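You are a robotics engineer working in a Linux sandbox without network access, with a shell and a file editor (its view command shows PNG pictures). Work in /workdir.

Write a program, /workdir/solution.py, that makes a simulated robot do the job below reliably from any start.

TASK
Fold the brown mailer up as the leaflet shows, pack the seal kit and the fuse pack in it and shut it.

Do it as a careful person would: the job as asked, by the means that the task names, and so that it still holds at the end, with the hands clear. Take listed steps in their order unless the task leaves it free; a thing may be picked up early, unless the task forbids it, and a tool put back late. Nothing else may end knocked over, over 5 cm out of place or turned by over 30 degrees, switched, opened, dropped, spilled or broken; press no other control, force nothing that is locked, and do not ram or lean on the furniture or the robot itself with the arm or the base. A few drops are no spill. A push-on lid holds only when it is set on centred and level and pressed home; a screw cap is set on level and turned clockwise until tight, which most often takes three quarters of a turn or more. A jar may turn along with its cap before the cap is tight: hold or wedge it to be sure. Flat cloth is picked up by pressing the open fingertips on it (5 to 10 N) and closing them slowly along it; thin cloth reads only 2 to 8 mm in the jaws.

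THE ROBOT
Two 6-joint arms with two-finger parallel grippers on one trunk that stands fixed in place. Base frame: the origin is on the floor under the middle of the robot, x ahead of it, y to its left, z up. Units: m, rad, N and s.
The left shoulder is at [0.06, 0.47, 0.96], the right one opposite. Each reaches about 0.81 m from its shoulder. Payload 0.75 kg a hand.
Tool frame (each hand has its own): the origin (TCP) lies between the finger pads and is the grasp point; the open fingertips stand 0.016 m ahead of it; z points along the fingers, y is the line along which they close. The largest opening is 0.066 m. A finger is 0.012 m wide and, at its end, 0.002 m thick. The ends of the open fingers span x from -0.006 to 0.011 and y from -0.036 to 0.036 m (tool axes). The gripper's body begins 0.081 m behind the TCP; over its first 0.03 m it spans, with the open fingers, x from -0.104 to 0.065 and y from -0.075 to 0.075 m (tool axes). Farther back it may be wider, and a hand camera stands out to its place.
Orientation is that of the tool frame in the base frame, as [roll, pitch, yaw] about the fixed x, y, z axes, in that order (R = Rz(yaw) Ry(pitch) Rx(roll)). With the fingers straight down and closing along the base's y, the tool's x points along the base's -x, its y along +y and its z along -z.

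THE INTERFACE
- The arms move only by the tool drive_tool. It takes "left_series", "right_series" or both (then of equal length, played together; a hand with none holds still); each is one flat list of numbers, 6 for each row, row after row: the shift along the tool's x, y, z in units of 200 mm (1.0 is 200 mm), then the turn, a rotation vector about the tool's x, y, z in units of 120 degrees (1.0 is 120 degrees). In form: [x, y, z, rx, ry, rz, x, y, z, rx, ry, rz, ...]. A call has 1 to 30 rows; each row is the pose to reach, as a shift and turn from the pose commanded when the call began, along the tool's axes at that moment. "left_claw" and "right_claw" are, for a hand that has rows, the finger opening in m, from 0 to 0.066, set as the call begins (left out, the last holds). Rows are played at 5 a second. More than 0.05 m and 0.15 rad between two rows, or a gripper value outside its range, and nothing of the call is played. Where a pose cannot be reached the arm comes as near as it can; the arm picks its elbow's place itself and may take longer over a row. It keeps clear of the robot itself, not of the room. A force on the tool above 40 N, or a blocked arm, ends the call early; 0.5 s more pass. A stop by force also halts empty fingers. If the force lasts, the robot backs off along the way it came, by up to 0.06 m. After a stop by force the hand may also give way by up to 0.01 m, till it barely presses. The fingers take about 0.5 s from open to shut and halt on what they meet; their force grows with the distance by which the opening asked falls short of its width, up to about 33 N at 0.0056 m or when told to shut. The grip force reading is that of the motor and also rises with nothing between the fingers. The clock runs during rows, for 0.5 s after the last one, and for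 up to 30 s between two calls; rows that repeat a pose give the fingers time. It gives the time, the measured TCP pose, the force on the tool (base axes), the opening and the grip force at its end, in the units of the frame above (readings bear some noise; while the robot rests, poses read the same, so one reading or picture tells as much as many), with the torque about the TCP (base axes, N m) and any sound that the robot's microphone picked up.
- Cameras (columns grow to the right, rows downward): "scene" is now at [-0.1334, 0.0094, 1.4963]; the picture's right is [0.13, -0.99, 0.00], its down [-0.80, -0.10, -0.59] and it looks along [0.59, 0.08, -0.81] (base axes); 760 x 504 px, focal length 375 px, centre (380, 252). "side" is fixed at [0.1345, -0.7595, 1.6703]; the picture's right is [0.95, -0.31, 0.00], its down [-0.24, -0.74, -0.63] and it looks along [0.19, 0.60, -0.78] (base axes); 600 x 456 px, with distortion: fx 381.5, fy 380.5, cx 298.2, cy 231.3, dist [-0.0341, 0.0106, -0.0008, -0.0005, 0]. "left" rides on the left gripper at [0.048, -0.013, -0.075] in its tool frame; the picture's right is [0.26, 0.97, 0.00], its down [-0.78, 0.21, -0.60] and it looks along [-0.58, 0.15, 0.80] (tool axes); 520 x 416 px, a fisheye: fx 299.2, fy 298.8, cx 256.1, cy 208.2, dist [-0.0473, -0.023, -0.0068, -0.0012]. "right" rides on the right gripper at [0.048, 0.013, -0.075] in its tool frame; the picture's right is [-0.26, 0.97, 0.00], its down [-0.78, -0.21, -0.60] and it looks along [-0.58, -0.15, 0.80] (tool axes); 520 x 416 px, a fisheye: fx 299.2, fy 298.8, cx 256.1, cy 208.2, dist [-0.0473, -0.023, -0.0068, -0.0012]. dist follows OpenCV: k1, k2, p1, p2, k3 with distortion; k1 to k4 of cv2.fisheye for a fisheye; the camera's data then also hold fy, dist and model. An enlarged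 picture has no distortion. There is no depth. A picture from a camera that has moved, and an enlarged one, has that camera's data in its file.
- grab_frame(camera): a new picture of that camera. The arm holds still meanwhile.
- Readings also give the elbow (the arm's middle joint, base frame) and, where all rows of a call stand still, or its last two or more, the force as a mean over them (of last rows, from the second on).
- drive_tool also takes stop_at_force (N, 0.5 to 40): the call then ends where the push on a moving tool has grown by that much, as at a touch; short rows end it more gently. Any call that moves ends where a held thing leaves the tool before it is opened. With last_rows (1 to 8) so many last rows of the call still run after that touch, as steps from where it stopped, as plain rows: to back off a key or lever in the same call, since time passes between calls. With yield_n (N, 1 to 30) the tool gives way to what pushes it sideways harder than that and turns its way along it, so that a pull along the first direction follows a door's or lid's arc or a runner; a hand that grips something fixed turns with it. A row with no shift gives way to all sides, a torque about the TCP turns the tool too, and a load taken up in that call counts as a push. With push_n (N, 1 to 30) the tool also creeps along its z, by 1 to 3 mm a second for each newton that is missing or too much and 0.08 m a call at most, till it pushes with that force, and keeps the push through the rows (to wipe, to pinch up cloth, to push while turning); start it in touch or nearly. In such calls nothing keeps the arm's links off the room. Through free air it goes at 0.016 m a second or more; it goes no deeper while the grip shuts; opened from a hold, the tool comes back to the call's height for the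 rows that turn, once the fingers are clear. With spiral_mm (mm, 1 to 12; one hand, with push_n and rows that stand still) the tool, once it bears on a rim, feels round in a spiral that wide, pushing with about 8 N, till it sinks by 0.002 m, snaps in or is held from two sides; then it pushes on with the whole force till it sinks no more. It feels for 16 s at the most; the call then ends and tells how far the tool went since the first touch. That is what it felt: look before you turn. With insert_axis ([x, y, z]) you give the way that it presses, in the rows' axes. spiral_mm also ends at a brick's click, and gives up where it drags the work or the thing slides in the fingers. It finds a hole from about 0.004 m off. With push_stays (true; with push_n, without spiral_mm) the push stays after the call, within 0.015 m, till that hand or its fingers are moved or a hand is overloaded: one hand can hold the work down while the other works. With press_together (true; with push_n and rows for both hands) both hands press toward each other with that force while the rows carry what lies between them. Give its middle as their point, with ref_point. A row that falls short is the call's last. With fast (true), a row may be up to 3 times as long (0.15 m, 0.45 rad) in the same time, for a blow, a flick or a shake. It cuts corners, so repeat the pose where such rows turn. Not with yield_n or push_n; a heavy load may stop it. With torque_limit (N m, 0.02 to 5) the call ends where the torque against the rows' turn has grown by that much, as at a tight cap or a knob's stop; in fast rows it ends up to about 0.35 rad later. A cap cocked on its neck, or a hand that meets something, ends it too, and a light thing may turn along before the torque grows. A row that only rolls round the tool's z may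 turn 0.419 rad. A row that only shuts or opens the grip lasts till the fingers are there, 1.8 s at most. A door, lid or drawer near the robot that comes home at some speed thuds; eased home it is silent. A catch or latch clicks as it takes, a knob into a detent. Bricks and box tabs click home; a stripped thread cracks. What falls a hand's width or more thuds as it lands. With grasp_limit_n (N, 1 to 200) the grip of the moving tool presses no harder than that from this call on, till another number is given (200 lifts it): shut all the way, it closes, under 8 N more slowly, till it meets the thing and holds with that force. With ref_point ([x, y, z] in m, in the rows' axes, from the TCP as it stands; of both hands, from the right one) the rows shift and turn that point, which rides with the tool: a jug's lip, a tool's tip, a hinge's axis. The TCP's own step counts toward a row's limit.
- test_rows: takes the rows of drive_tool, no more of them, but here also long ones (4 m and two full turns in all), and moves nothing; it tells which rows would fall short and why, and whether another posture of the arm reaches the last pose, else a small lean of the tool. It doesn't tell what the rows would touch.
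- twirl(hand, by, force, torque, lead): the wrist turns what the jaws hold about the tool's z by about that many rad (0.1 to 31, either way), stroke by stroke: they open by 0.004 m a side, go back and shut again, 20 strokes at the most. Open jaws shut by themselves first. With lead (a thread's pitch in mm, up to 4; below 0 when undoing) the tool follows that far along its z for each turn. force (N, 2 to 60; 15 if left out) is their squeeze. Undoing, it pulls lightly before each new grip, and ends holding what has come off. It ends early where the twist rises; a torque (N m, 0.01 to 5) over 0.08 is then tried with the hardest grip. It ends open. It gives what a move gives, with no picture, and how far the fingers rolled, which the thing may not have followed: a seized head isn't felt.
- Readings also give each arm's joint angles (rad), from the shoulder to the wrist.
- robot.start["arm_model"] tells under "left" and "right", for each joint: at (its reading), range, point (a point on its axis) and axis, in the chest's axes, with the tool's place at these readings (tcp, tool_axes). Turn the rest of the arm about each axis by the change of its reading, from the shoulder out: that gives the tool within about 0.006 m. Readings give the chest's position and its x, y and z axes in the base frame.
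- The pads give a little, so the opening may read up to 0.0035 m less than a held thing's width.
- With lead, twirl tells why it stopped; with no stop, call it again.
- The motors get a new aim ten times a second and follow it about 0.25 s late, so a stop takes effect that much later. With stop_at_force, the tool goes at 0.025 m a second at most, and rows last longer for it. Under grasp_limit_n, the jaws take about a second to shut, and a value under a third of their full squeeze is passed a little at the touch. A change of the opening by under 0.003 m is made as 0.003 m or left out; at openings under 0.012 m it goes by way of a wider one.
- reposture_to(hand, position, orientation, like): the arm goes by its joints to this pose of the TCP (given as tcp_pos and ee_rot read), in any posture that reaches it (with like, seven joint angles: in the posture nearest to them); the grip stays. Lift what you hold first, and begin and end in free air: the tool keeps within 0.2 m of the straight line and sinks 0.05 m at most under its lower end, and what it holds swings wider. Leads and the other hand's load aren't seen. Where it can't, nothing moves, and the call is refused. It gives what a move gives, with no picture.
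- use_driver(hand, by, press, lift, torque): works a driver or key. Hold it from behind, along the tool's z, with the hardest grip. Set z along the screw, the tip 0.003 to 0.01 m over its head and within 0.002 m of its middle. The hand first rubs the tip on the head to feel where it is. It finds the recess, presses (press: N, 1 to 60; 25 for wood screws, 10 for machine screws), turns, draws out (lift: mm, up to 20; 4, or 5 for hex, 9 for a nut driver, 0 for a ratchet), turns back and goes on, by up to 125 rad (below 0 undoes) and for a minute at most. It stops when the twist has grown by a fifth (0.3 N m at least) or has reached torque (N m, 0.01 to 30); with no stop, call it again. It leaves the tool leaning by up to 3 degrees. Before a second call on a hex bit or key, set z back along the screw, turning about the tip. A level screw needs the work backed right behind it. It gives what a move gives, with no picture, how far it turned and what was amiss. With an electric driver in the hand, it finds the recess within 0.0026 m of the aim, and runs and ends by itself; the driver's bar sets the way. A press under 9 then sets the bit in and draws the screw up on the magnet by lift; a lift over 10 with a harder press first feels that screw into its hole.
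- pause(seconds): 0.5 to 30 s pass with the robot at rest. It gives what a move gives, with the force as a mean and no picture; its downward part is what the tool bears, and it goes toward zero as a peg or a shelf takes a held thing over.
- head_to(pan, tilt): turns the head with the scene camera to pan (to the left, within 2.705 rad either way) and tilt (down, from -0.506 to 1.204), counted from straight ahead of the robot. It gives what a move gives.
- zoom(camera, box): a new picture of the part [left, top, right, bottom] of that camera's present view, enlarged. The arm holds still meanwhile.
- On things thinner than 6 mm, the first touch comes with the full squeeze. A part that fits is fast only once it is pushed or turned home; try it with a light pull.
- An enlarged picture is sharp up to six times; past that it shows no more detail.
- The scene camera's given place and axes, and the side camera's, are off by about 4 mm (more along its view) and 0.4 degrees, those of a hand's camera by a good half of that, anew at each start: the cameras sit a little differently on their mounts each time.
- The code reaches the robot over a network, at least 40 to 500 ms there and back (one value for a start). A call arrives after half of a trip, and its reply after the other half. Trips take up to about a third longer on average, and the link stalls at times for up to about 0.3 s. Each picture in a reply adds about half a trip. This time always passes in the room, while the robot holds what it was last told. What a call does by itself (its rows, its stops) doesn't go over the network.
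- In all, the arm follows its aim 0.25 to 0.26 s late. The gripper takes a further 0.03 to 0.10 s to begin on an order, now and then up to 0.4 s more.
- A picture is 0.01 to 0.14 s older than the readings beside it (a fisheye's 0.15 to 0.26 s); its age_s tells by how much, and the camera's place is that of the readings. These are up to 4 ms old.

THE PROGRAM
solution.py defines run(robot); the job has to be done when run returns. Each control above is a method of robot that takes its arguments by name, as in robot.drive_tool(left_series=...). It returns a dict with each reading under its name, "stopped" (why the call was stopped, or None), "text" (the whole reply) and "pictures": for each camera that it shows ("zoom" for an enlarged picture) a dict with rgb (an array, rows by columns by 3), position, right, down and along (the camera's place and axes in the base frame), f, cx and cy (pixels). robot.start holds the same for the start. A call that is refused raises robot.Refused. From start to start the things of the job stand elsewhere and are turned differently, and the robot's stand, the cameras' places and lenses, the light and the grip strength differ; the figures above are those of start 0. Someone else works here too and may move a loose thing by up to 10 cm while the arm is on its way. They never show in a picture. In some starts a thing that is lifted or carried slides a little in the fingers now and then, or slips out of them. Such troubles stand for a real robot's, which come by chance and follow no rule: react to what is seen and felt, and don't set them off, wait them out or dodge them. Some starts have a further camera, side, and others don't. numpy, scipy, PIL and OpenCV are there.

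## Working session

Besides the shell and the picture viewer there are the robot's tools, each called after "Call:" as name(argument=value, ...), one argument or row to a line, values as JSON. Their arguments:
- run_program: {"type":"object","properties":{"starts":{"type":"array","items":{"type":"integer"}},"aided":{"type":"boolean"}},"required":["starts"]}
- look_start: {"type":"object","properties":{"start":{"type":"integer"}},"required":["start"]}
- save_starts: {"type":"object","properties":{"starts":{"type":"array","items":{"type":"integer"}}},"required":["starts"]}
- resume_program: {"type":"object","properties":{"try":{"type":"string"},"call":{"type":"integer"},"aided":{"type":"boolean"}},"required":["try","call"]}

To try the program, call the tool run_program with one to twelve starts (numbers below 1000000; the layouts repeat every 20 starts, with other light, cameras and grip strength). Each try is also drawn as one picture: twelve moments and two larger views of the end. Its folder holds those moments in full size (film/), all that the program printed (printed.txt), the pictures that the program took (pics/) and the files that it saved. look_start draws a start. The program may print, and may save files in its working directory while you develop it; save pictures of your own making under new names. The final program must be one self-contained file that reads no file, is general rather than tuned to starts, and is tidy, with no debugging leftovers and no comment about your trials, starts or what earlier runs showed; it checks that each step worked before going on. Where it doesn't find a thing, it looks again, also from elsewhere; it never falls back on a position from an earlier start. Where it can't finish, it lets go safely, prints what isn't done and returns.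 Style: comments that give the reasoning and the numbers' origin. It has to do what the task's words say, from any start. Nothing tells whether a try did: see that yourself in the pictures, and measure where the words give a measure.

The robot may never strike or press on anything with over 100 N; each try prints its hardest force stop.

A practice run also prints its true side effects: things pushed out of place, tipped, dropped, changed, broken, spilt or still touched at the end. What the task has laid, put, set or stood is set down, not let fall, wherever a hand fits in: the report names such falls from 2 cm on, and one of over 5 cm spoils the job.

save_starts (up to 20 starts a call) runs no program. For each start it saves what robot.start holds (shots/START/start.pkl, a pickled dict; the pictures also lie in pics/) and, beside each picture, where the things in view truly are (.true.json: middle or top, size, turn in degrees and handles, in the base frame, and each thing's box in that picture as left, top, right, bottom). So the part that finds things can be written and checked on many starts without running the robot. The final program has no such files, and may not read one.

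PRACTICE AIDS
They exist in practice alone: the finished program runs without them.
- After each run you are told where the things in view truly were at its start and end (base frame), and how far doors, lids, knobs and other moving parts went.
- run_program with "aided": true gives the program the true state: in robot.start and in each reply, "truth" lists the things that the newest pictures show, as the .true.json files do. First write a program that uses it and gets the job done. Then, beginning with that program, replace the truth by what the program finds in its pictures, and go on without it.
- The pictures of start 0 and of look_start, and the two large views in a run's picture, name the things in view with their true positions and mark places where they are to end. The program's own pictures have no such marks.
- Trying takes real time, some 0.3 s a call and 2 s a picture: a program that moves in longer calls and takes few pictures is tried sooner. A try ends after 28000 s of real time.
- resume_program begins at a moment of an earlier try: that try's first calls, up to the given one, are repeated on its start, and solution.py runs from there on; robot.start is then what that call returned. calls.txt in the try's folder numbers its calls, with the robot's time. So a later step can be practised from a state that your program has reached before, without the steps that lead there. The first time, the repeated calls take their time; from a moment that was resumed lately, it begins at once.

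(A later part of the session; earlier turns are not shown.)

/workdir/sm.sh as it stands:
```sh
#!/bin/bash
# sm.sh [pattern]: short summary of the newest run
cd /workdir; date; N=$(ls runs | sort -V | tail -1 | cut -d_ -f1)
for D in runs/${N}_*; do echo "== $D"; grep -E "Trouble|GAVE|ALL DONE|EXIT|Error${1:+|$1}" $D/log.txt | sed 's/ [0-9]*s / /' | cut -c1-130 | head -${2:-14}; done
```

Call:
run_program(
  starts=[21,22,23,25,27,29,30,33,35,36,37,38],
  aided=true,
)

```text
start 21: the program ran to its end; ended at 835 s after 328 calls; force stops 0; side effects: none; picture: runs/083_start21/film.png
truly, at the start (base frame, m): brown mailer middle [0.298, -0.002, 0.741], turned -114.0 degrees; seal kit middle [0.359, 0.281, 0.749], turned -19.0 degrees; brown mailer inside top [0.301, -0.004, 0.743], turned -114.0 degrees; fuse pack middle [0.522, -0.251, 0.749], turned -89.0 degrees; brown mailer right lid wing middle [0.417, -0.176, 0.741], turned to 0.0 degrees (shut 90.0, open 0.0); brown mailer right back ear middle [0.33, -0.149, 0.741], turned to 0.0 degrees (shut 90.0, open 0.0); brown mailer left inner wall middle [0.379, 0.18, 0.741], turned to 0.0 degrees (shut 90.0, open 0.0); brown mailer lid middle [0.462, -0.075, 0.741], turned to -0.0 degrees (shut 90.0, open 0.0); brown mailer back wall middle [0.381, -0.039, 0.741], turned to -0.0 degrees (shut 90.0, open 0.0); brown mailer left wall top middle [0.365, 0.148, 0.741], turned to 0.0 degrees (shut 90.0, open 0.0); brown mailer right outer wall middle [0.245, -0.121, 0.741], turned to -0.0 degrees (shut 90.0, open 0.0); brown mailer left outer wall middle [0.351, 0.116, 0.741], turned to -0.0 degrees (shut 90.0, open 0.0); brown mailer right wall top middle [0.231, -0.153, 0.741], turned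 to 0.0 degrees (shut 90.0, open 0.0); brown mailer left front ear middle [0.266, 0.145, 0.741], turned to -0.0 degrees (shut 90.0, open 0.0); brown mailer right inner wall middle [0.217, -0.184, 0.741], turned to 0.0 degrees (shut 90.0, open 0.0); brown mailer tuck flap middle [0.54, -0.11, 0.741], turned to -0.0 degrees (shut 90.0, open 0.0)
truly, at the end (base frame, m): brown mailer middle [0.408, 0.001, 0.741], turned -85.0 degrees; seal kit middle [0.407, 0.004, 0.752], turned -85.0 degrees; brown mailer inside top [0.412, 0.002, 0.743], turned -85.0 degrees; fuse pack middle [0.406, -0.002, 0.771], turned -85.0 degrees
truly, parts that move: brown mailer right lid wing turns from 90 (shut) to 0 (open) degrees: 0 at the start, 0 to 93.7 on the way, 89 at the end; brown mailer right back ear turns from 90 (shut) to 0 (open) degrees: 0 at the start, -29 to 154.1 on the way, 89.5 at the end; brown mailer left inner wall turns from 90 (shut) to 0 (open) degrees: 0 at the start, 0 to 109.9 on the way, 98.9 at the end; brown mailer lid turns from 90 (shut) to 0 (open) degrees: -0 at the start, -47.2 to 89.9 on the way, 89.9 at the end; brown mailer back wall turns from 90 (shut) to 0 (open) degrees: -0 at the start, -0 to 117.1 on the way, 91.2 at the end; brown mailer left wall top turns from 90 (shut) to 0 (open) degrees: 0 at the start, 0 to 99.1 on the way, 80.4 at the end; brown mailer right outer wall turns from 90 (shut) to 0 (open) degrees: -0 at the start, -0.1 to 90.4 on the way, 89.6 at the end; brown mailer left outer wall turns from 90 (shut) to 0 (open) degrees: -0 at the start, -0 to 99.8 on the way, 89.6 at the end

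start 22: the program ran to its end; ended at 581 s after 255 calls; force stops 0; side effects: spares mailer right inner is still touched; spares mailer left side is still touched; spares mailer left inner is still touched; picture: runs/083_start22/film.png
truly, at the start (base frame, m): brown mailer middle [0.313, 0.0, 0.741], turned -109.0 degrees; seal kit middle [0.562, 0.228, 0.749], turned -3.0 degrees; brown mailer inside top [0.317, -0.001, 0.743], turned -109.0 degrees; fuse pack middle [0.493, -0.415, 0.749], turned 44.0 degrees; brown mailer left outer wall middle [0.355, 0.123, 0.741], turned to -0.0 degrees (shut 90.0, open 0.0); brown mailer left wall top middle [0.366, 0.156, 0.741], turned to 0.0 degrees (shut 90.0, open 0.0); brown mailer left front ear middle [0.267, 0.143, 0.741], turned to -0.0 degrees (shut 90.0, open 0.0); brown mailer left inner wall middle [0.377, 0.189, 0.741], turned to 0.0 degrees (shut 90.0, open 0.0); brown mailer right back ear middle [0.359, -0.144, 0.741], turned to 0.0 degrees (shut 90.0, open 0.0); brown mailer left back ear middle [0.436, 0.086, 0.741], turned to 0.0 degrees (shut 90.0, open 0.0); brown mailer right inner wall middle [0.25, -0.189, 0.741], turned to 0.0 degrees (shut 90.0, open 0.0); brown mailer right wall top middle [0.261, -0.156, 0.741], turned to 0.0 degrees (shut 90.0, open 0.0); brown mailer front wall middle [0.228, 0.029, 0.741], turned to 0.0 degrees (shut 90.0, open 0.0); brown mailer right lid wing middle [0.449, -0.162, 0.741], turned to 0.0 degrees (shut 90.0, open 0.0); brown mailer right outer wall middle [0.272, -0.123, 0.741], turned to -0.0 degrees (shut 90.0, open 0.0); brown mailer back wall middle [0.399, -0.029, 0.741], turned to -0.0 degrees (shut 90.0, open 0.0)
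truly, at the end (base frame, m): brown mailer middle [0.332, 0.285, 0.816], turned -133.0 degrees; seal kit middle [0.418, 0.396, 0.749], turned 91.0 degrees; brown mailer inside top [0.335, 0.282, 0.817], turned -133.0 degrees; fuse pack middle [0.493, -0.415, 0.749], turned 44.0 degrees; brown mailer left inner wall middle [0.386, 0.313, 0.916], turned to 57.4 degrees (shut 90.0, open 0.0); brown mailer left wall top middle [0.405, 0.339, 0.919], turned to 42.9 degrees (shut 90.0, open 0.0); brown mailer left outer wall middle [0.4, 0.346, 0.886], turned to 66.0 degrees (shut 90.0, open 0.0); brown mailer left front ear middle [0.36, 0.357, 0.897], turned to 82.6 degrees (shut 90.0, open 0.0); brown mailer left back ear middle [0.43, 0.308, 0.877], turned to 77.8 degrees (shut 90.0, open 0.0); brown mailer front wall middle [0.279, 0.307, 0.86], turned to 77.8 degrees (shut 90.0, open 0.0); brown mailer back wall middle [0.387, 0.231, 0.823], turned to 65.9 degrees (shut 90.0, open 0.0); brown mailer left lid wing middle [0.49, 0.243, 0.92], turned to -0.0 degrees (shut 90.0, open 0.0); brown mailer lid middle [0.421, 0.168, 0.875], turned to -13.9 degrees (shut 90.0, open 0.0); brown mailer tuck flap middle [0.459, 0.107, 0.92], turned to -0.0 degrees (shut 90.0, open 0.0); brown mailer right front ear middle [0.201, 0.229, 0.812], turned to -11.0 degrees (shut 90.0, open 0.0); brown mailer right outer wall middle [0.252, 0.196, 0.768], turned to 7.0 degrees (shut 90.0, open 0.0)
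truly, parts that move: brown mailer left outer wall turns from 90 (shut) to 0 (open) degrees: -0 at the start, -0 to 98.9 on the way, 66 at the end; brown mailer left wall top turns from 90 (shut) to 0 (open) degrees: 0 at the start, 0 to 99.5 on the way, 42.9 at the end; brown mailer left front ear turns from 90 (shut) to 0 (open) degrees: -0 at the start, -23.2 to 140.8 on the way, 82.6 at the end; brown mailer left inner wall turns from 90 (shut) to 0 (open) degrees: 0 at the start, 0 to 89.4 on the way, 57.4 at the end; brown mailer right back ear turns from 90 (shut) to 0 (open) degrees: 0 at the start, -26.9 to 6.4 on the way, -10 at the end; brown mailer left back ear turns from 90 (shut) to 0 (open) degrees: 0 at the start, -27.6 to 125.7 on the way, 77.8 at the end; brown mailer right inner wall turns from 90 (shut) to 0 (open) degrees: 0 at the start, 0 to 0 on the way, -0 at the end; brown mailer right wall top turns from 90 (shut) to 0 (open) degrees: 0 at the start, 0 to 0 on the way, -0 at the end

start 23: the program ran to its end; ended at 697 s after 317 calls; force stops 0; side effects: none; picture: runs/083_start23/film.png
truly, at the start (base frame, m): brown mailer middle [0.366, 0.125, 0.741], turned -60.0 degrees; seal kit middle [0.358, 0.451, 0.749], turned 67.0 degrees; brown mailer inside top [0.369, 0.127, 0.743], turned -60.0 degrees; fuse pack middle [0.369, -0.286, 0.749], turned -44.0 degrees; brown mailer left lid wing middle [0.468, 0.31, 0.741], turned to 0.0 degrees (shut 90.0, open 0.0); brown mailer left back ear middle [0.384, 0.275, 0.741], turned to 0.0 degrees (shut 90.0, open 0.0); brown mailer right front ear middle [0.348, -0.024, 0.741], turned to -0.0 degrees (shut 90.0, open 0.0); brown mailer lid middle [0.522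, 0.214, 0.741], turned to -0.0 degrees (shut 90.0, open 0.0); brown mailer left wall top middle [0.285, 0.269, 0.741], turned to 0.0 degrees (shut 90.0, open 0.0); brown mailer left outer wall middle [0.302, 0.238, 0.741], turned to -0.0 degrees (shut 90.0, open 0.0); brown mailer front wall middle [0.287, 0.081, 0.741], turned to 0.0 degrees (shut 90.0, open 0.0); brown mailer left inner wall middle [0.268, 0.299, 0.741], turned to 0.0 degrees (shut 90.0, open 0.0); brown mailer back wall middle [0.445, 0.17, 0.741], turned to -0.0 degrees (shut 90.0, open 0.0); brown mailer tuck flap middle [0.596, 0.256, 0.741], turned to -0.0 degrees (shut 90.0, open 0.0); brown mailer right outer wall middle [0.43, 0.012, 0.741], turned to -0.0 degrees (shut 90.0, open 0.0); brown mailer right wall top middle [0.447, -0.018, 0.741], turned to 0.0 degrees (shut 90.0, open 0.0)
truly, at the end (base frame, m): brown mailer middle [0.411, 0.002, 0.741], turned -87.0 degrees; seal kit middle [0.41, 0.006, 0.752], turned 93.0 degrees; brown mailer inside top [0.415, 0.003, 0.743], turned -87.0 degrees; fuse pack middle [0.411, 0.002, 0.771], turned -87.0 degrees
truly, parts that move: brown mailer left lid wing turns from 90 (shut) to 0 (open) degrees: 0 at the start, 0 to 93.3 on the way, 89 at the end; brown mailer left back ear turns from 90 (shut) to 0 (open) degrees: 0 at the start, -29 to 126.5 on the way, 89.5 at the end; brown mailer right front ear turns from 90 (shut) to 0 (open) degrees: -0 at the start, -24.9 to 172 on the way, 89.5 at the end; brown mailer lid turns from 90 (shut) to 0 (open) degrees: -0 at the start, -45 to 90.3 on the way, 90.3 at the end; brown mailer left wall top turns from 90 (shut) to 0 (open) degrees: 0 at the start, 0 to 99.5 on the way, 80 at the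 end; brown mailer left outer wall turns from 90 (shut) to 0 (open) degrees: -0 at the start, -0 to 99.2 on the way, 89.6 at the end; brown mailer front wall turns from 90 (shut) to 0 (open) degrees: 0 at the start, 0 to 147.4 on the way, 89.1 at the end; brown mailer left inner wall turns from 90 (shut) to 0 (open) degrees: 0 at the start, 0 to 109.7 on the way, 99.3 at the end

start 25: the program ran to its end; ended at 746 s after 338 calls; force stops 0; side effects: none; picture: runs/083_start25/film.png
truly, at the start (base frame, m): brown mailer middle [0.34, -0.038, 0.741], turned -109.0 degrees; seal kit middle [0.382, 0.306, 0.749], turned -161.0 degrees; brown mailer inside top [0.344, -0.039, 0.743], turned -109.0 degrees; fuse pack middle [0.386, -0.385, 0.749], turned 60.0 degrees; brown mailer right back ear middle [0.386, -0.181, 0.741], turned to 0.0 degrees (shut 90.0, open 0.0); brown mailer left front ear middle [0.294, 0.105, 0.741], turned to -0.0 degrees (shut 90.0, open 0.0); brown mailer left outer wall middle [0.382, 0.085, 0.741], turned to -0.0 degrees (shut 90.0, open 0.0); brown mailer left wall top middle [0.393, 0.118, 0.741], turned to 0.0 degrees (shut 90.0, open 0.0); brown mailer right wall top middle [0.288, -0.194, 0.741], turned to 0.0 degrees (shut 90.0, open 0.0); brown mailer right outer wall middle [0.299, -0.161, 0.741], turned to -0.0 degrees (shut 90.0, open 0.0); brown mailer right inner wall middle [0.277, -0.227, 0.741], turned to 0.0 degrees (shut 90.0, open 0.0); brown mailer left inner wall middle [0.404, 0.151, 0.741], turned to 0.0 degrees (shut 90.0, open 0.0); brown mailer right lid wing middle [0.476, -0.2, 0.741], turned to 0.0 degrees (shut 90.0, open 0.0); brown mailer front wall middle [0.255, -0.009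, 0.741], turned to 0.0 degrees (shut 90.0, open 0.0); brown mailer left back ear middle [0.464, 0.048, 0.741], turned to 0.0 degrees (shut 90.0, open 0.0); brown mailer back wall middle [0.426, -0.067, 0.741], turned to -0.0 degrees (shut 90.0, open 0.0)
truly, at the end (base frame, m): brown mailer middle [0.412, 0.008, 0.741], turned -87.0 degrees; seal kit middle [0.411, 0.009, 0.752], turned -86.0 degrees; brown mailer inside top [0.416, 0.008, 0.743], turned -87.0 degrees; fuse pack middle [0.411, 0.007, 0.771], turned 93.0 degrees
truly, parts that move: brown mailer right back ear turns from 90 (shut) to 0 (open) degrees: 0 at the start, -26.6 to 157.1 on the way, 89.5 at the end; brown mailer left front ear turns from 90 (shut) to 0 (open) degrees: -0 at the start, -23.4 to 140.5 on the way, 89.5 at the end; brown mailer left outer wall turns from 90 (shut) to 0 (open) degrees: -0 at the start, -0 to 98 on the way, 89.6 at the end; brown mailer left wall top turns from 90 (shut) to 0 (open) degrees: 0 at the start, 0 to 99 on the way, 80.5 at the end; brown mailer right wall top turns from 90 (shut) to 0 (open) degrees: 0 at the start, -1.2 to 98.8 on the way, 80.6 at the end; brown mailer right outer wall turns from 90 (shut) to 0 (open) degrees: -0 at the start, -0 to 90.5 on the way, 89.6 at the end; brown mailer right inner wall turns from 90 (shut) to 0 (open) degrees: 0 at the start, -0.1 to 110.3 on the way, 98.7 at the end; brown mailer left inner wall turns from 90 (shut) to 0 (open) degrees: 0 at the start, 0 to 110.8 on the way, 98.8 at the end

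start 27: the program ran to its end; ended at 807 s after 389 calls; force stops 0; side effects: none; picture: runs/083_start27/film.png
truly, at the start (base frame, m): brown mailer middle [0.255, 0.046, 0.741], turned -93.0 degrees; seal kit middle [0.406, 0.366, 0.749], turned -92.0 degrees; brown mailer inside top [0.259, 0.046, 0.743], turned -93.0 degrees; fuse pack middle [0.429, -0.212, 0.749], turned -117.0 degrees; brown mailer left back ear middle [0.35, 0.163, 0.741], turned to 0.0 degrees (shut 90.0, open 0.0); brown mailer right back ear middle [0.338, -0.079, 0.741], turned to 0.0 degrees (shut 90.0, open 0.0); brown mailer left inner wall middle [0.265, 0.245, 0.741], turned to 0.0 degrees (shut 90.0, open 0.0); brown mailer left wall top middle [0.263, 0.211, 0.741], turned to 0.0 degrees (shut 90.0, open 0.0); brown mailer left outer wall middle [0.261, 0.176, 0.741], turned to -0.0 degrees (shut 90.0, open 0.0); brown mailer right outer wall middle [0.248, -0.084, 0.741], turned to -0.0 degrees (shut 90.0, open 0.0); brown mailer left lid wing middle [0.44, 0.147, 0.741], turned to 0.0 degrees (shut 90.0, open 0.0); brown mailer right wall top middle [0.246, -0.119, 0.741], turned to 0.0 degrees (shut 90.0, open 0.0); brown mailer right lid wing middle [0.429, -0.073, 0.741], turned to 0.0 degrees (shut 90.0, open 0.0); brown mailer right inner wall middle [0.245, -0.153, 0.741], turned to 0.0 degrees (shut 90.0, open 0.0); brown mailer back wall middle [0.345, 0.042, 0.741], turned to -0.0 degrees (shut 90.0, open 0.0); brown mailer lid middle [0.434, 0.037, 0.741], turned to -0.0 degrees (shut 90.0, open 0.0)
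truly, at the end (base frame, m): brown mailer middle [0.408, -0.006, 0.741], turned -87.0 degrees; seal kit middle [0.406, -0.004, 0.752], turned -87.0 degrees; brown mailer inside top [0.412, -0.006, 0.743], turned -87.0 degrees; fuse pack middle [0.409, -0.008, 0.771], turned -88.0 degrees
truly, parts that move: brown mailer left back ear turns from 90 (shut) to 0 (open) degrees: 0 at the start, -28.9 to 125.1 on the way, 89.5 at the end; brown mailer right back ear turns from 90 (shut) to 0 (open) degrees: 0 at the start, -29.3 to 152.4 on the way, 89.5 at the end; brown mailer left inner wall turns from 90 (shut) to 0 (open) degrees: 0 at the start, -0.1 to 111 on the way, 98.8 at the end; brown mailer left wall top turns from 90 (shut) to 0 (open) degrees: 0 at the start, -0.1 to 98.7 on the way, 80.4 at the end; brown mailer left outer wall turns from 90 (shut) to 0 (open) degrees: -0 at the start, -0 to 97.8 on the way, 89.6 at the end; brown mailer right outer wall turns from 90 (shut) to 0 (open) degrees: -0 at the start, -0 to 90.5 on the way, 89.6 at the end; brown mailer left lid wing turns from 90 (shut) to 0 (open) degrees: 0 at the start, 0 to 94.5 on the way, 89 at the end; brown mailer right wall top turns from 90 (shut) to 0 (open) degrees: 0 at the start, 0 to 99.5 on the way, 80.7 at the end

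start 29: the program ran to its end; ended at 808 s after 328 calls; force stops 0; side effects: none; picture: runs/083_start29/film.png
truly, at the start (base frame, m): brown mailer middle [0.305, 0.026, 0.741], turned -87.0 degrees; seal kit middle [0.524, 0.311, 0.749], turned -143.0 degrees; brown mailer inside top [0.309, 0.026, 0.743], turned -87.0 degrees; fuse pack middle [0.54, -0.284, 0.749], turned -165.0 degrees; brown mailer left outer wall middle [0.298, 0.156, 0.741], turned to -0.0 degrees (shut 90.0, open 0.0); brown mailer left wall top middle [0.295, 0.191, 0.741], turned to 0.0 degrees (shut 90.0, open 0.0); brown mailer left back ear middle [0.387, 0.152, 0.741], turned to 0.0 degrees (shut 90.0, open 0.0); brown mailer left inner wall middle [0.293, 0.225, 0.741], turned to 0.0 degrees (shut 90.0, open 0.0); brown mailer right wall top middle [0.315, -0.138, 0.741], turned to 0.0 degrees (shut 90.0, open 0.0); brown mailer right outer wall middle [0.313, -0.104, 0.741], turned to -0.0 degrees (shut 90.0, open 0.0); brown mailer right inner wall middle [0.317, -0.173, 0.741], turned to 0.0 degrees (shut 90.0, open 0.0); brown mailer left front ear middle [0.209, 0.142, 0.741], turned to -0.0 degrees (shut 90.0, open 0.0); brown mailer back wall middle [0.396, 0.032, 0.741], turned to -0.0 degrees (shut 90.0, open 0.0); brown mailer right back ear middle [0.402, -0.089, 0.741], turned to 0.0 degrees (shut 90.0, open 0.0); brown mailer right front ear middle [0.223, -0.1, 0.741], turned to -0.0 degrees (shut 90.0, open 0.0); brown mailer left lid wing middle [0.479, 0.147, 0.741], turned to 0.0 degrees (shut 90.0, open 0.0)
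truly, at the end (base frame, m): brown mailer middle [0.406, 0.002, 0.741], turned -87.0 degrees; seal kit middle [0.404, 0.003, 0.752], turned -86.0 degrees; brown mailer inside top [0.41, 0.002, 0.743], turned -87.0 degrees; fuse pack middle [0.405, -0.001, 0.771], turned -86.0 degrees
truly, parts that move: brown mailer left outer wall turns from 90 (shut) to 0 (open) degrees: -0 at the start, -0 to 96.8 on the way, 89.6 at the end; brown mailer left wall top turns from 90 (shut) to 0 (open) degrees: 0 at the start, 0 to 98.8 on the way, 80.8 at the end; brown mailer left back ear turns from 90 (shut) to 0 (open) degrees: 0 at the start, -29.2 to 124.4 on the way, 89.5 at the end; brown mailer left inner wall turns from 90 (shut) to 0 (open) degrees: 0 at the start, -0.1 to 110.8 on the way, 98.5 at the end; brown mailer right wall top turns from 90 (shut) to 0 (open) degrees: 0 at the start, -0.7 to 99.3 on the way, 80.2 at the end; brown mailer right outer wall turns from 90 (shut) to 0 (open) degrees: -0 at the start, -0 to 90.6 on the way, 89.6 at the end; brown mailer right inner wall turns from 90 (shut) to 0 (open) degrees: 0 at the start, -0.1 to 111.6 on the way, 99.1 at the end; brown mailer left front ear turns from 90 (shut) to 0 (open) degrees: -0 at the start, -24 to 137.1 on the way, 89.5 at the end

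start 30: the program ran to its end; ended at 720 s after 332 calls; force stops 0; side effects: none; picture: runs/083_start30/film.png
truly, at the start (base frame, m): brown mailer middle [0.287, -0.03, 0.741], turned -86.0 degrees; seal kit middle [0.477, 0.238, 0.749], turned -106.0 degrees; brown mailer inside top [0.291, -0.03, 0.743], turned -86.0 degrees; fuse pack middle [0.519, -0.291, 0.749], turned 26.0 degrees; brown mailer left back ear middle [0.366, 0.098, 0.741], turned to 0.0 degrees (shut 90.0, open 0.0); brown mailer right back ear middle [0.385, -0.144, 0.741], turned to 0.0 degrees (shut 90.0, open 0.0); brown mailer left lid wing middle [0.458, 0.094, 0.741], turned to 0.0 degrees (shut 90.0, open 0.0); brown mailer right wall top middle [0.299, -0.194, 0.741], turned to 0.0 degrees (shut 90.0, open 0.0); brown mailer right inner wall middle [0.302, -0.229, 0.741], turned to 0.0 degrees (shut 90.0, open 0.0); brown mailer right outer wall middle [0.297, -0.16, 0.741], turned to -0.0 degrees (shut 90.0, open 0.0); brown mailer left wall top middle [0.274, 0.134, 0.741], turned to 0.0 degrees (shut 90.0, open 0.0); brown mailer left inner wall middle [0.271, 0.169, 0.741], turned to 0.0 degrees (shut 90.0, open 0.0); brown mailer left outer wall middle [0.277, 0.1, 0.741], turned to -0.0 degrees (shut 90.0, open 0.0); brown mailer right lid wing middle [0.475, -0.126, 0.741], turned to 0.0 degrees (shut 90.0, open 0.0); brown mailer back wall middle [0.377, -0.023, 0.741], turned to -0.0 degrees (shut 90.0, open 0.0); brown mailer right front ear middle [0.207, -0.158, 0.741], turned to -0.0 degrees (shut 90.0, open 0.0)
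truly, at the end (base frame, m): brown mailer middle [0.413, -0.004, 0.741], turned -86.0 degrees; seal kit middle [0.41, -0.001, 0.752], turned -86.0 degrees; brown mailer inside top [0.417, -0.004, 0.743], turned -86.0 degrees; fuse pack middle [0.411, -0.006, 0.771], turned 95.0 degrees
truly, parts that move: brown mailer left back ear turns from 90 (shut) to 0 (open) degrees: 0 at the start, -28.9 to 127.6 on the way, 89.5 at the end; brown mailer right back ear turns from 90 (shut) to 0 (open) degrees: 0 at the start, -29.5 to 154.9 on the way, 89.5 at the end; brown mailer left lid wing turns from 90 (shut) to 0 (open) degrees: 0 at the start, 0 to 92.6 on the way, 89 at the end; brown mailer right wall top turns from 90 (shut) to 0 (open) degrees: 0 at the start, -0.5 to 99.2 on the way, 80.5 at the end; brown mailer right inner wall turns from 90 (shut) to 0 (open) degrees: 0 at the start, 0 to 110.6 on the way, 98.7 at the end; brown mailer right outer wall turns from 90 (shut) to 0 (open) degrees: -0 at the start, -0 to 90.4 on the way, 89.6 at the end; brown mailer left wall top turns from 90 (shut) to 0 (open) degrees: 0 at the start, 0 to 99 on the way, 80.5 at the end; brown mailer left inner wall turns from 90 (shut) to 0 (open) degrees: 0 at the start, 0 to 111.3 on the way, 98.8 at the end

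start 33: the program ran to its end; ended at 799 s after 360 calls; force stops 0; side effects: none; picture: runs/083_start33/film.png
truly, at the start (base frame, m): brown mailer middle [0.322, -0.071, 0.741], turned -114.0 degrees; seal kit middle [0.513, 0.27, 0.749], turned 22.0 degrees; brown mailer inside top [0.326, -0.072, 0.743], turned -114.0 degrees; fuse pack middle [0.476, -0.379, 0.749], turned 128.0 degrees; brown mailer right back ear middle [0.355, -0.217, 0.741], turned to 0.0 degrees (shut 90.0, open 0.0); brown mailer left outer wall middle [0.375, 0.048, 0.741], turned to -0.0 degrees (shut 90.0, open 0.0); brown mailer left wall top middle [0.389, 0.08, 0.741], turned to 0.0 degrees (shut 90.0, open 0.0); brown mailer left front ear middle [0.289, 0.076, 0.741], turned to -0.0 degrees (shut 90.0, open 0.0); brown mailer left inner wall middle [0.402, 0.112, 0.741], turned to 0.0 degrees (shut 90.0, open 0.0); brown mailer right lid wing middle [0.443, -0.244, 0.741], turned to 0.0 degrees (shut 90.0, open 0.0); brown mailer right outer wall middle [0.27, -0.19, 0.741], turned to -0.0 degrees (shut 90.0, open 0.0); brown mailer back wall middle [0.405, -0.107, 0.741], turned to -0.0 degrees (shut 90.0, open 0.0); brown mailer right wall top middle [0.256, -0.222, 0.741], turned to 0.0 degrees (shut 90.0, open 0.0); brown mailer right inner wall middle [0.242, -0.253, 0.741], turned to 0.0 degrees (shut 90.0, open 0.0); brown mailer left back ear middle [0.453, 0.004, 0.741], turned to 0.0 degrees (shut 90.0, open 0.0); brown mailer lid middle [0.487, -0.143, 0.741], turned to -0.0 degrees (shut 90.0, open 0.0)
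truly, at the end (base frame, m): brown mailer middle [0.408, 0.002, 0.741], turned -86.0 degrees; seal kit middle [0.407, 0.004, 0.752], turned 95.0 degrees; brown mailer inside top [0.412, 0.003, 0.743], turned -86.0 degrees; fuse pack middle [0.41, 0.0, 0.771], turned 94.0 degrees; bolt holder middle [0.3, 0.895, 0.751], turned -90.0 degrees
truly, parts that move: brown mailer right back ear turns from 90 (shut) to 0 (open) degrees: 0 at the start, -24.4 to 155.5 on the way, 89.5 at the end; brown mailer left outer wall turns from 90 (shut) to 0 (open) degrees: -0 at the start, -0 to 98.2 on the way, 89.6 at the end; brown mailer left wall top turns from 90 (shut) to 0 (open) degrees: 0 at the start, 0 to 99.1 on the way, 80.8 at the end; brown mailer left front ear turns from 90 (shut) to 0 (open) degrees: -0 at the start, -22.2 to 139.5 on the way, 89.5 at the end; brown mailer left inner wall turns from 90 (shut) to 0 (open) degrees: 0 at the start, 0 to 109.3 on the way, 98.4 at the end; brown mailer right lid wing turns from 90 (shut) to 0 (open) degrees: 0 at the start, 0 to 93.1 on the way, 89 at the end; brown mailer right outer wall turns from 90 (shut) to 0 (open) degrees: -0 at the start, -0 to 90.4 on the way, 89.6 at the end; brown mailer back wall turns from 90 (shut) to 0 (open) degrees: -0 at the start, -0 to 116.6 on the way, 91.2 at the end

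start 35: the program ran to its end; ended at 729 s after 328 calls; force stops 0; side effects: none; picture: runs/083_start35/film.png
truly, at the start (base frame, m): brown mailer middle [0.281, 0.03, 0.741], turned -123.0 degrees; seal kit middle [0.475, 0.332, 0.749], turned 13.0 degrees; brown mailer inside top [0.284, 0.028, 0.743], turned -123.0 degrees; fuse pack middle [0.377, -0.275, 0.749], turned 151.0 degrees; brown mailer left inner wall middle [0.389, 0.197, 0.741], turned to 0.0 degrees (shut 90.0, open 0.0); brown mailer left wall top middle [0.37, 0.169, 0.741], turned to 0.0 degrees (shut 90.0, open 0.0); brown mailer left outer wall middle [0.351, 0.139, 0.741], turned to -0.0 degrees (shut 90.0, open 0.0); brown mailer left front ear middle [0.272, 0.18, 0.741], turned to -0.0 degrees (shut 90.0, open 0.0); brown mailer left back ear middle [0.422, 0.084, 0.741], turned to 0.0 degrees (shut 90.0, open 0.0); brown mailer right back ear middle [0.29, -0.12, 0.741], turned to 0.0 degrees (shut 90.0, open 0.0); brown mailer right outer wall middle [0.21, -0.079, 0.741], turned to -0.0 degrees (shut 90.0, open 0.0); brown mailer right wall top middle [0.192, -0.109, 0.741], turned to 0.0 degrees (shut 90.0, open 0.0); brown mailer right inner wall middle [0.173, -0.137, 0.741], turned to 0.0 degrees (shut 90.0, open 0.0); brown mailer back wall middle [0.357, -0.019, 0.741], turned to -0.0 degrees (shut 90.0, open 0.0); brown mailer right lid wing middle [0.373, -0.16, 0.741], turned to 0.0 degrees (shut 90.0, open 0.0); brown mailer front wall middle [0.205, 0.079, 0.741], turned to 0.0 degrees (shut 90.0, open 0.0)
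truly, at the end (base frame, m): brown mailer middle [0.413, 0.002, 0.741], turned -87.0 degrees; seal kit middle [0.412, 0.003, 0.752], turned 93.0 degrees; brown mailer inside top [0.417, 0.002, 0.743], turned -87.0 degrees; fuse pack middle [0.412, -0.001, 0.771], turned 94.0 degrees
truly, parts that move: brown mailer left inner wall turns from 90 (shut) to 0 (open) degrees: 0 at the start, 0 to 109.8 on the way, 99.2 at the end; brown mailer left wall top turns from 90 (shut) to 0 (open) degrees: 0 at the start, 0 to 99.1 on the way, 80 at the end; brown mailer left outer wall turns from 90 (shut) to 0 (open) degrees: -0 at the start, -0 to 98.4 on the way, 89.6 at the end; brown mailer left front ear turns from 90 (shut) to 0 (open) degrees: -0 at the start, -24 to 138 on the way, 89.5 at the end; brown mailer left back ear turns from 90 (shut) to 0 (open) degrees: 0 at the start, -28.9 to 126.4 on the way, 89.5 at the end; brown mailer right back ear turns from 90 (shut) to 0 (open) degrees: 0 at the start, -28 to 153.4 on the way, 89.5 at the end; brown mailer right outer wall turns from 90 (shut) to 0 (open) degrees: -0 at the start, -0 to 90.4 on the way, 89.6 at the end; brown mailer right wall top turns from 90 (shut) to 0 (open) degrees: 0 at the start, -0.1 to 99 on the way, 80.6 at the end

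start 36: the program ran to its end; ended at 727 s after 328 calls; force stops 0; side effects: none; picture: runs/083_start36/film.png
truly, at the start (base frame, m): brown mailer middle [0.274, 0.038, 0.741], turned -92.0 degrees; seal kit middle [0.419, 0.271, 0.749], turned -175.0 degrees; brown mailer inside top [0.278, 0.038, 0.743], turned -92.0 degrees; fuse pack middle [0.56, -0.213, 0.749], turned 98.0 degrees; brown mailer left back ear middle [0.368, 0.155, 0.741], turned to 0.0 degrees (shut 90.0, open 0.0); brown mailer left inner wall middle [0.282, 0.237, 0.741], turned to 0.0 degrees (shut 90.0, open 0.0); brown mailer left wall top middle [0.28, 0.202, 0.741], turned to 0.0 degrees (shut 90.0, open 0.0); brown mailer left outer wall middle [0.279, 0.168, 0.741], turned to -0.0 degrees (shut 90.0, open 0.0); brown mailer left lid wing middle [0.458, 0.141, 0.741], turned to 0.0 degrees (shut 90.0, open 0.0); brown mailer left front ear middle [0.19, 0.162, 0.741], turned to -0.0 degrees (shut 90.0, open 0.0); brown mailer back wall middle [0.364, 0.034, 0.741], turned to -0.0 degrees (shut 90.0, open 0.0); brown mailer lid middle [0.453, 0.031, 0.741], turned to -0.0 degrees (shut 90.0, open 0.0); brown mailer front wall middle [0.184, 0.041, 0.741], turned to 0.0 degrees (shut 90.0, open 0.0); brown mailer tuck flap middle [0.538, 0.027, 0.741], turned to -0.0 degrees (shut 90.0, open 0.0); brown mailer right back ear middle [0.358, -0.087, 0.741], turned to 0.0 degrees (shut 90.0, open 0.0); brown mailer right lid wing middle [0.449, -0.08, 0.741], turned to 0.0 degrees (shut 90.0, open 0.0)
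truly, at the end (base frame, m): brown mailer middle [0.413, -0.002, 0.741], turned -86.0 degrees; seal kit middle [0.412, 0.0, 0.752], turned -87.0 degrees; brown mailer inside top [0.417, -0.002, 0.743], turned -86.0 degrees; fuse pack middle [0.412, -0.003, 0.771], turned 94.0 degrees
truly, parts that move: brown mailer left back ear turns from 90 (shut) to 0 (open) degrees: 0 at the start, -29 to 127.3 on the way, 89.5 at the end; brown mailer left inner wall turns from 90 (shut) to 0 (open) degrees: 0 at the start, 0 to 110 on the way, 98.7 at the end; brown mailer left wall top turns from 90 (shut) to 0 (open) degrees: 0 at the start, 0 to 99.2 on the way, 80.5 at the end; brown mailer left outer wall turns from 90 (shut) to 0 (open) degrees: -0 at the start, -0 to 98.6 on the way, 89.6 at the end; brown mailer left lid wing turns from 90 (shut) to 0 (open) degrees: 0 at the start, 0 to 92.1 on the way, 89 at the end; brown mailer left front ear turns from 90 (shut) to 0 (open) degrees: -0 at the start, -24.4 to 138.6 on the way, 89.5 at the end; brown mailer back wall turns from 90 (shut) to 0 (open) degrees: -0 at the start, -0 to 117.4 on the way, 91.2 at the end; brown mailer lid turns from 90 (shut) to 0 (open) degrees: -0 at the start, -44.4 to 91.1 on the way, 91.1 at the end

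start 37: the program ran to its end; ended at 706 s after 317 calls; force stops 0; side effects: none; picture: runs/083_start37/film.png
truly, at the start (base frame, m): brown mailer middle [0.266, -0.059, 0.741], turned -89.0 degrees; seal kit middle [0.507, 0.209, 0.749], turned -45.0 degrees; brown mailer inside top [0.27, -0.059, 0.743], turned -89.0 degrees; fuse pack middle [0.466, -0.397, 0.749], turned -132.0 degrees; brown mailer left back ear middle [0.352, 0.064, 0.741], turned to 0.0 degrees (shut 90.0, open 0.0); brown mailer left outer wall middle [0.263, 0.071, 0.741], turned to -0.0 degrees (shut 90.0, open 0.0); brown mailer left lid wing middle [0.443, 0.056, 0.741], turned to 0.0 degrees (shut 90.0, open 0.0); brown mailer back wall middle [0.357, -0.057, 0.741], turned to -0.0 degrees (shut 90.0, open 0.0); brown mailer left wall top middle [0.262, 0.106, 0.741], turned to 0.0 degrees (shut 90.0, open 0.0); brown mailer left inner wall middle [0.261, 0.14, 0.741], turned to 0.0 degrees (shut 90.0, open 0.0); brown mailer lid middle [0.446, -0.054, 0.741], turned to -0.0 degrees (shut 90.0, open 0.0); brown mailer left front ear middle [0.174, 0.06, 0.741], turned to -0.0 degrees (shut 90.0, open 0.0); brown mailer tuck flap middle [0.531, -0.052, 0.741], turned to -0.0 degrees (shut 90.0, open 0.0); brown mailer front wall middle [0.176, -0.061, 0.741], turned to 0.0 degrees (shut 90.0, open 0.0); brown mailer right back ear middle [0.358, -0.178, 0.741], turned to 0.0 degrees (shut 90.0, open 0.0); brown mailer right lid wing middle [0.449, -0.165, 0.741], turned to 0.0 degrees (shut 90.0, open 0.0)
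truly, at the end (base frame, m): brown mailer middle [0.412, 0.003, 0.741], turned -88.0 degrees; seal kit middle [0.41, 0.004, 0.752], turned -88.0 degrees; brown mailer inside top [0.416, 0.003, 0.743], turned -88.0 degrees; fuse pack middle [0.411, 0.003, 0.771], turned -88.0 degrees; bolt holder middle [0.25, 0.895, 0.751], turned -90.0 degrees
truly, parts that move: brown mailer left back ear turns from 90 (shut) to 0 (open) degrees: 0 at the start, -26.3 to 125.3 on the way, 89.5 at the end; brown mailer left outer wall turns from 90 (shut) to 0 (open) degrees: -0 at the start, -0 to 97.8 on the way, 89.6 at the end; brown mailer left lid wing turns from 90 (shut) to 0 (open) degrees: 0 at the start, 0 to 93.1 on the way, 89 at the end; brown mailer back wall turns from 90 (shut) to 0 (open) degrees: -0 at the start, -0 to 117.3 on the way, 91.2 at the end; brown mailer left wall top turns from 90 (shut) to 0 (open) degrees: 0 at the start, -0.1 to 99.3 on the way, 80.9 at the end; brown mailer left inner wall turns from 90 (shut) to 0 (open) degrees: 0 at the start, -0.1 to 104.7 on the way, 98.3 at the end; brown mailer lid turns from 90 (shut) to 0 (open) degrees: -0 at the start, -27.9 to 91.1 on the way, 91.1 at the end; brown mailer left front ear turns from 90 (shut) to 0 (open) degrees: -0 at the start, -22.9 to 138.5 on the way, 89.5 at the end

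start 38: the program ran to its end; ended at 786 s after 328 calls; force stops 0; side effects: none; picture: runs/083_start38/film.png
truly, at the start (base frame, m): brown mailer middle [0.326, 0.144, 0.741], turned -99.0 degrees; seal kit middle [0.476, 0.375, 0.749], turned 82.0 degrees; brown mailer inside top [0.33, 0.143, 0.743], turned -99.0 degrees; fuse pack middle [0.485, -0.337, 0.749], turned 172.0 degrees; brown mailer left wall top middle [0.351, 0.307, 0.741], turned to 0.0 degrees (shut 90.0, open 0.0); brown mailer left outer wall middle [0.346, 0.272, 0.741], turned to -0.0 degrees (shut 90.0, open 0.0); brown mailer left inner wall middle [0.356, 0.341, 0.741], turned to 0.0 degrees (shut 90.0, open 0.0); brown mailer left front ear middle [0.257, 0.277, 0.741], turned to -0.0 degrees (shut 90.0, open 0.0); brown mailer left back ear middle [0.433, 0.25, 0.741], turned to 0.0 degrees (shut 90.0, open 0.0); brown mailer right inner wall middle [0.296, -0.053, 0.741], turned to 0.0 degrees (shut 90.0, open 0.0); brown mailer right wall top middle [0.301, -0.019, 0.741], turned to 0.0 degrees (shut 90.0, open 0.0); brown mailer right outer wall middle [0.307, 0.015, 0.741], turned to -0.0 degrees (shut 90.0, open 0.0); brown mailer right front ear middle [0.22, 0.038, 0.741], turned to -0.0 degrees (shut 90.0, open 0.0); brown mailer front wall middle [0.237, 0.158, 0.741], turned to 0.0 degrees (shut 90.0, open 0.0); brown mailer back wall middle [0.416, 0.13, 0.741], turned to -0.0 degrees (shut 90.0, open 0.0); brown mailer right back ear middle [0.396, 0.011, 0.741], turned to 0.0 degrees (shut 90.0, open 0.0)
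truly, at the end (base frame, m): brown mailer middle [0.406, -0.003, 0.741], turned -87.0 degrees; seal kit middle [0.405, 0.0, 0.752], turned 93.0 degrees; brown mailer inside top [0.409, -0.003, 0.743], turned -87.0 degrees; fuse pack middle [0.406, -0.007, 0.771], turned 93.0 degrees
truly, parts that move: brown mailer left wall top turns from 90 (shut) to 0 (open) degrees: 0 at the start, 0 to 99.3 on the way, 80.3 at the end; brown mailer left outer wall turns from 90 (shut) to 0 (open) degrees: -0 at the start, -0 to 99.6 on the way, 89.6 at the end; brown mailer left inner wall turns from 90 (shut) to 0 (open) degrees: 0 at the start, 0 to 110 on the way, 99 at the end; brown mailer left front ear turns from 90 (shut) to 0 (open) degrees: -0 at the start, -24.7 to 139.3 on the way, 89.5 at the end; brown mailer left back ear turns from 90 (shut) to 0 (open) degrees: 0 at the start, -28.6 to 125.6 on the way, 89.5 at the end; brown mailer right inner wall turns from 90 (shut) to 0 (open) degrees: 0 at the start, 0 to 110.2 on the way, 99.3 at the end; brown mailer right wall top turns from 90 (shut) to 0 (open) degrees: 0 at the start, 0 to 99.4 on the way, 80 at the end; brown mailer right outer wall turns from 90 (shut) to 0 (open) degrees: -0 at the start, -0 to 90.5 on the way, 89.6 at the end
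```

```bash
cd /workdir && ./sm.sh "see "
```

```text
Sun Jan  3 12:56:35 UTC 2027
== runs/083_start21
ALL DONE
== runs/083_start22
Trouble: the mailer cannot be made out
Trouble: the mailer cannot be made out
Trouble: the mailer cannot be made out
Trouble: the mailer cannot be made out
GAVE UP
== runs/083_start23
ALL DONE
== runs/083_start25
ALL DONE
== runs/083_start27
Trouble: the flat blank is not in sight
ALL DONE
== runs/083_start29
ALL DONE
== runs/083_start30
ALL DONE
== runs/083_start33
Trouble: stopped in row 5 (right hand): the held thing left the tool; the commanded pose is now the measured one
ALL DONE
== runs/083_start35
ALL DONE
== runs/083_start36
ALL DONE
== runs/083_start37
ALL DONE
== runs/083_start38
ALL DONE
```

```bash
cd /workdir && cp -r src bak/src_083; sed -n '/fold the left/,$p' runs/083_start22/log.txt | head -24 | cut -c1-170; echo; sed -n '/fold the left/,/fold the right/p' runs/083_start21/log.txt | tail -13| cut -c1-170; echo; head -14 runs/083_start27/log.txt | cut -c1-150; grep cal runs/083_start22/log.txt
```

```text
# 145 fold the left ears and side wall
147 311s is_locked 413 -4 0.3 |   w 24 24 e 1 2 q0.94
152 333s ear 413 -4 0.3 | back=72 lid=-13 lbe=126  w 0 0 e 1 2
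155 342s ear 413 -4 0.3 | front=71 lfe=141 lbe=66  w 0 0 e 5 2
158 347s fold_ears 413 -4 0.3 | lfe=74  w 0 0 e 3 2 q0.96
160 356s   z 0.6 413 -4 0.3 |   w 66 0 e 2 2
161 358s   met [-1.2 -0.4 -0.3] 413 -4 0.3 |   w 66 0 e 1 2
163 365s pried 413 -4 0.3 | lt=3 li=10  w 66 0 e 1 2
168 377s lift_side 413 -4 0.3 | back=70 lbe=69 lo=47  w 40 0 e 1 2 q0.94
172 390s held [-4.4 76.  71.9] 413 -4 0.3 | lfe=100 lbe=100 lo=91 lt=54 li=28  w 40 0 e 6 2
176 398s pulled 412 -4 -0.3 | front=90 lfe=90  w 40 2 e 6 2
182 408s pulled 413 -4 0.0 | lbe=90 lt=57 li=26 rbe=-12  w 40 2 e 6 3
184 412s down [-3.3 85.6 61. ] 413 -4 0.0 | lt=99 li=17  w 34 2 e 4 3
186 419s bent [-3.2 85.2 59.9] 413 -4 0.0 |   w 36 2 e 3 3
187 422s over [-7.5 69.2 49.8] 413 -5 0.3 | li=27  w 32 2 e 2 3
191 429s low 413 -4 1.2 | back=90 li=57 rbe=-10  w 32 30 e 3 1
192 430s pinched 415 -7 0.0 | lt=83 li=82  w 24 30 e 3 1
195 435s dragged 415 -6 -0.3 | lt=78 li=89  w 24 30 e 5 1
200 442s is_locked 286 458 -18.5 | front=88 back=74 lfe=84 lbe=72 lo=46 lt=56 li=54 tilt 41 w 66 30 e 2 1 q0.21 [ 249.2 -496.5   34.5] back~64(74) front~53(88) lo~73(46) 
Trouble: the mailer cannot be made out
215 477s is_locked 283 464 -19.4 | front=85 back=69 lfe=82 lbe=70 lo=50 lt=50 li=56 rfe=-11 ro=3 tilt 42 w 66 52 e 2 3 q0.16 [ 257.1 -488.3   33.1] lid~-8(-13) front~52(8
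Trouble: the mailer cannot be made out
230 513s is_locked 282 463 -19.4 | front=82 back=68 lfe=80 tilt 44 w 66 66 e 3 3 q0.23 [ 259.4 -538.7   -7.8] back~79(68) lid~-38(-14) front~55(82) lo~80(49) li~21(56) lf
Trouble: the mailer cannot be made out

182 448s lift_side 414 -2 -0.6 | lo=47  w 40 0 e 1 4 q0.95
186 463s held [-4.7 75.4 72. ] 414 -2 -0.6 | front=69 back=66 lfe=104 lbe=104 lo=93 lt=48 li=36  w 40 0 e 6 4
190 472s pulled 413 -3 -1.2 | front=89 lfe=90 lbe=99 lo=90 lt=50 li=38  w 40 2 e 5 2
196 483s pulled 414 -3 -0.9 | lbe=90 li=37 rbe=-12  w 40 2 e 5 3
198 487s down [-3.  86.8 62.2] 414 -3 -0.9 | lo=88 lt=98 li=23  w 33 2 e 3 3
200 495s bent [-2.7 85.8 60.4] 414 -3 -0.9 |   w 35 2 e 2 3
201 498s over [-8.2 69.3 47.7] 413 -3 -0.5 | lo=90 li=35  w 32 2 e 1 3
205 506s low 414 -2 0.5 | back=90 li=60 rbe=-10  w 32 30 e 3 3
206 508s pinched 417 -9 -0.9 | lt=70 li=110  w 11 30 e 5 3
  > 208 heard click, click
209 514s dragged 416 -8 -0.6 | lt=80 li=100  w 12 30 e 7 3
213 522s is_locked 416 -9 -0.5 |   w 66 30 e 3 2 q0.96
# 213 fold the right ears and side wall

# 0 find the blank
Trouble: the flat blank is not in sight
cal [255.   46.  256.3  49.4   0.5] [-6. -1. 11. 43.  5. 21.] [ 31.   2.  -1. -57. -61.  11.]
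# 111 lay the seal kit aside
123 162s gripped 255 46 -2.9 |   w 51 66 e 3 2
125 166s set 255 46 -2.9 |   w 51 66 e 3 2
# 130 lay the fuse pack aside
140 186s gripped 255 46 -2.9 |   w 60 47 e 3 4
142 191s set 255 46 -2.9 |   w 60 47 e 3 3
# 147 lay the blank straight
# 157 raise the back wall
159 219s is_raised 298 -3 -0.6 |   w 66 66 e 3 2 q0.97
163 235s   z -0.3 298 -3 -0.6 |   w 66 0 e 3 3
164 238s   met [-1.1 -0.6  0.2] 298 -3 -0.6 |   w 66 0 e 1 3
cal [313.    0.  312.7   1.9   0.2] [-11.  -3.   2.  27. -20. -75.] [-17.  -0.  -4.  68.  10.  51.]
```

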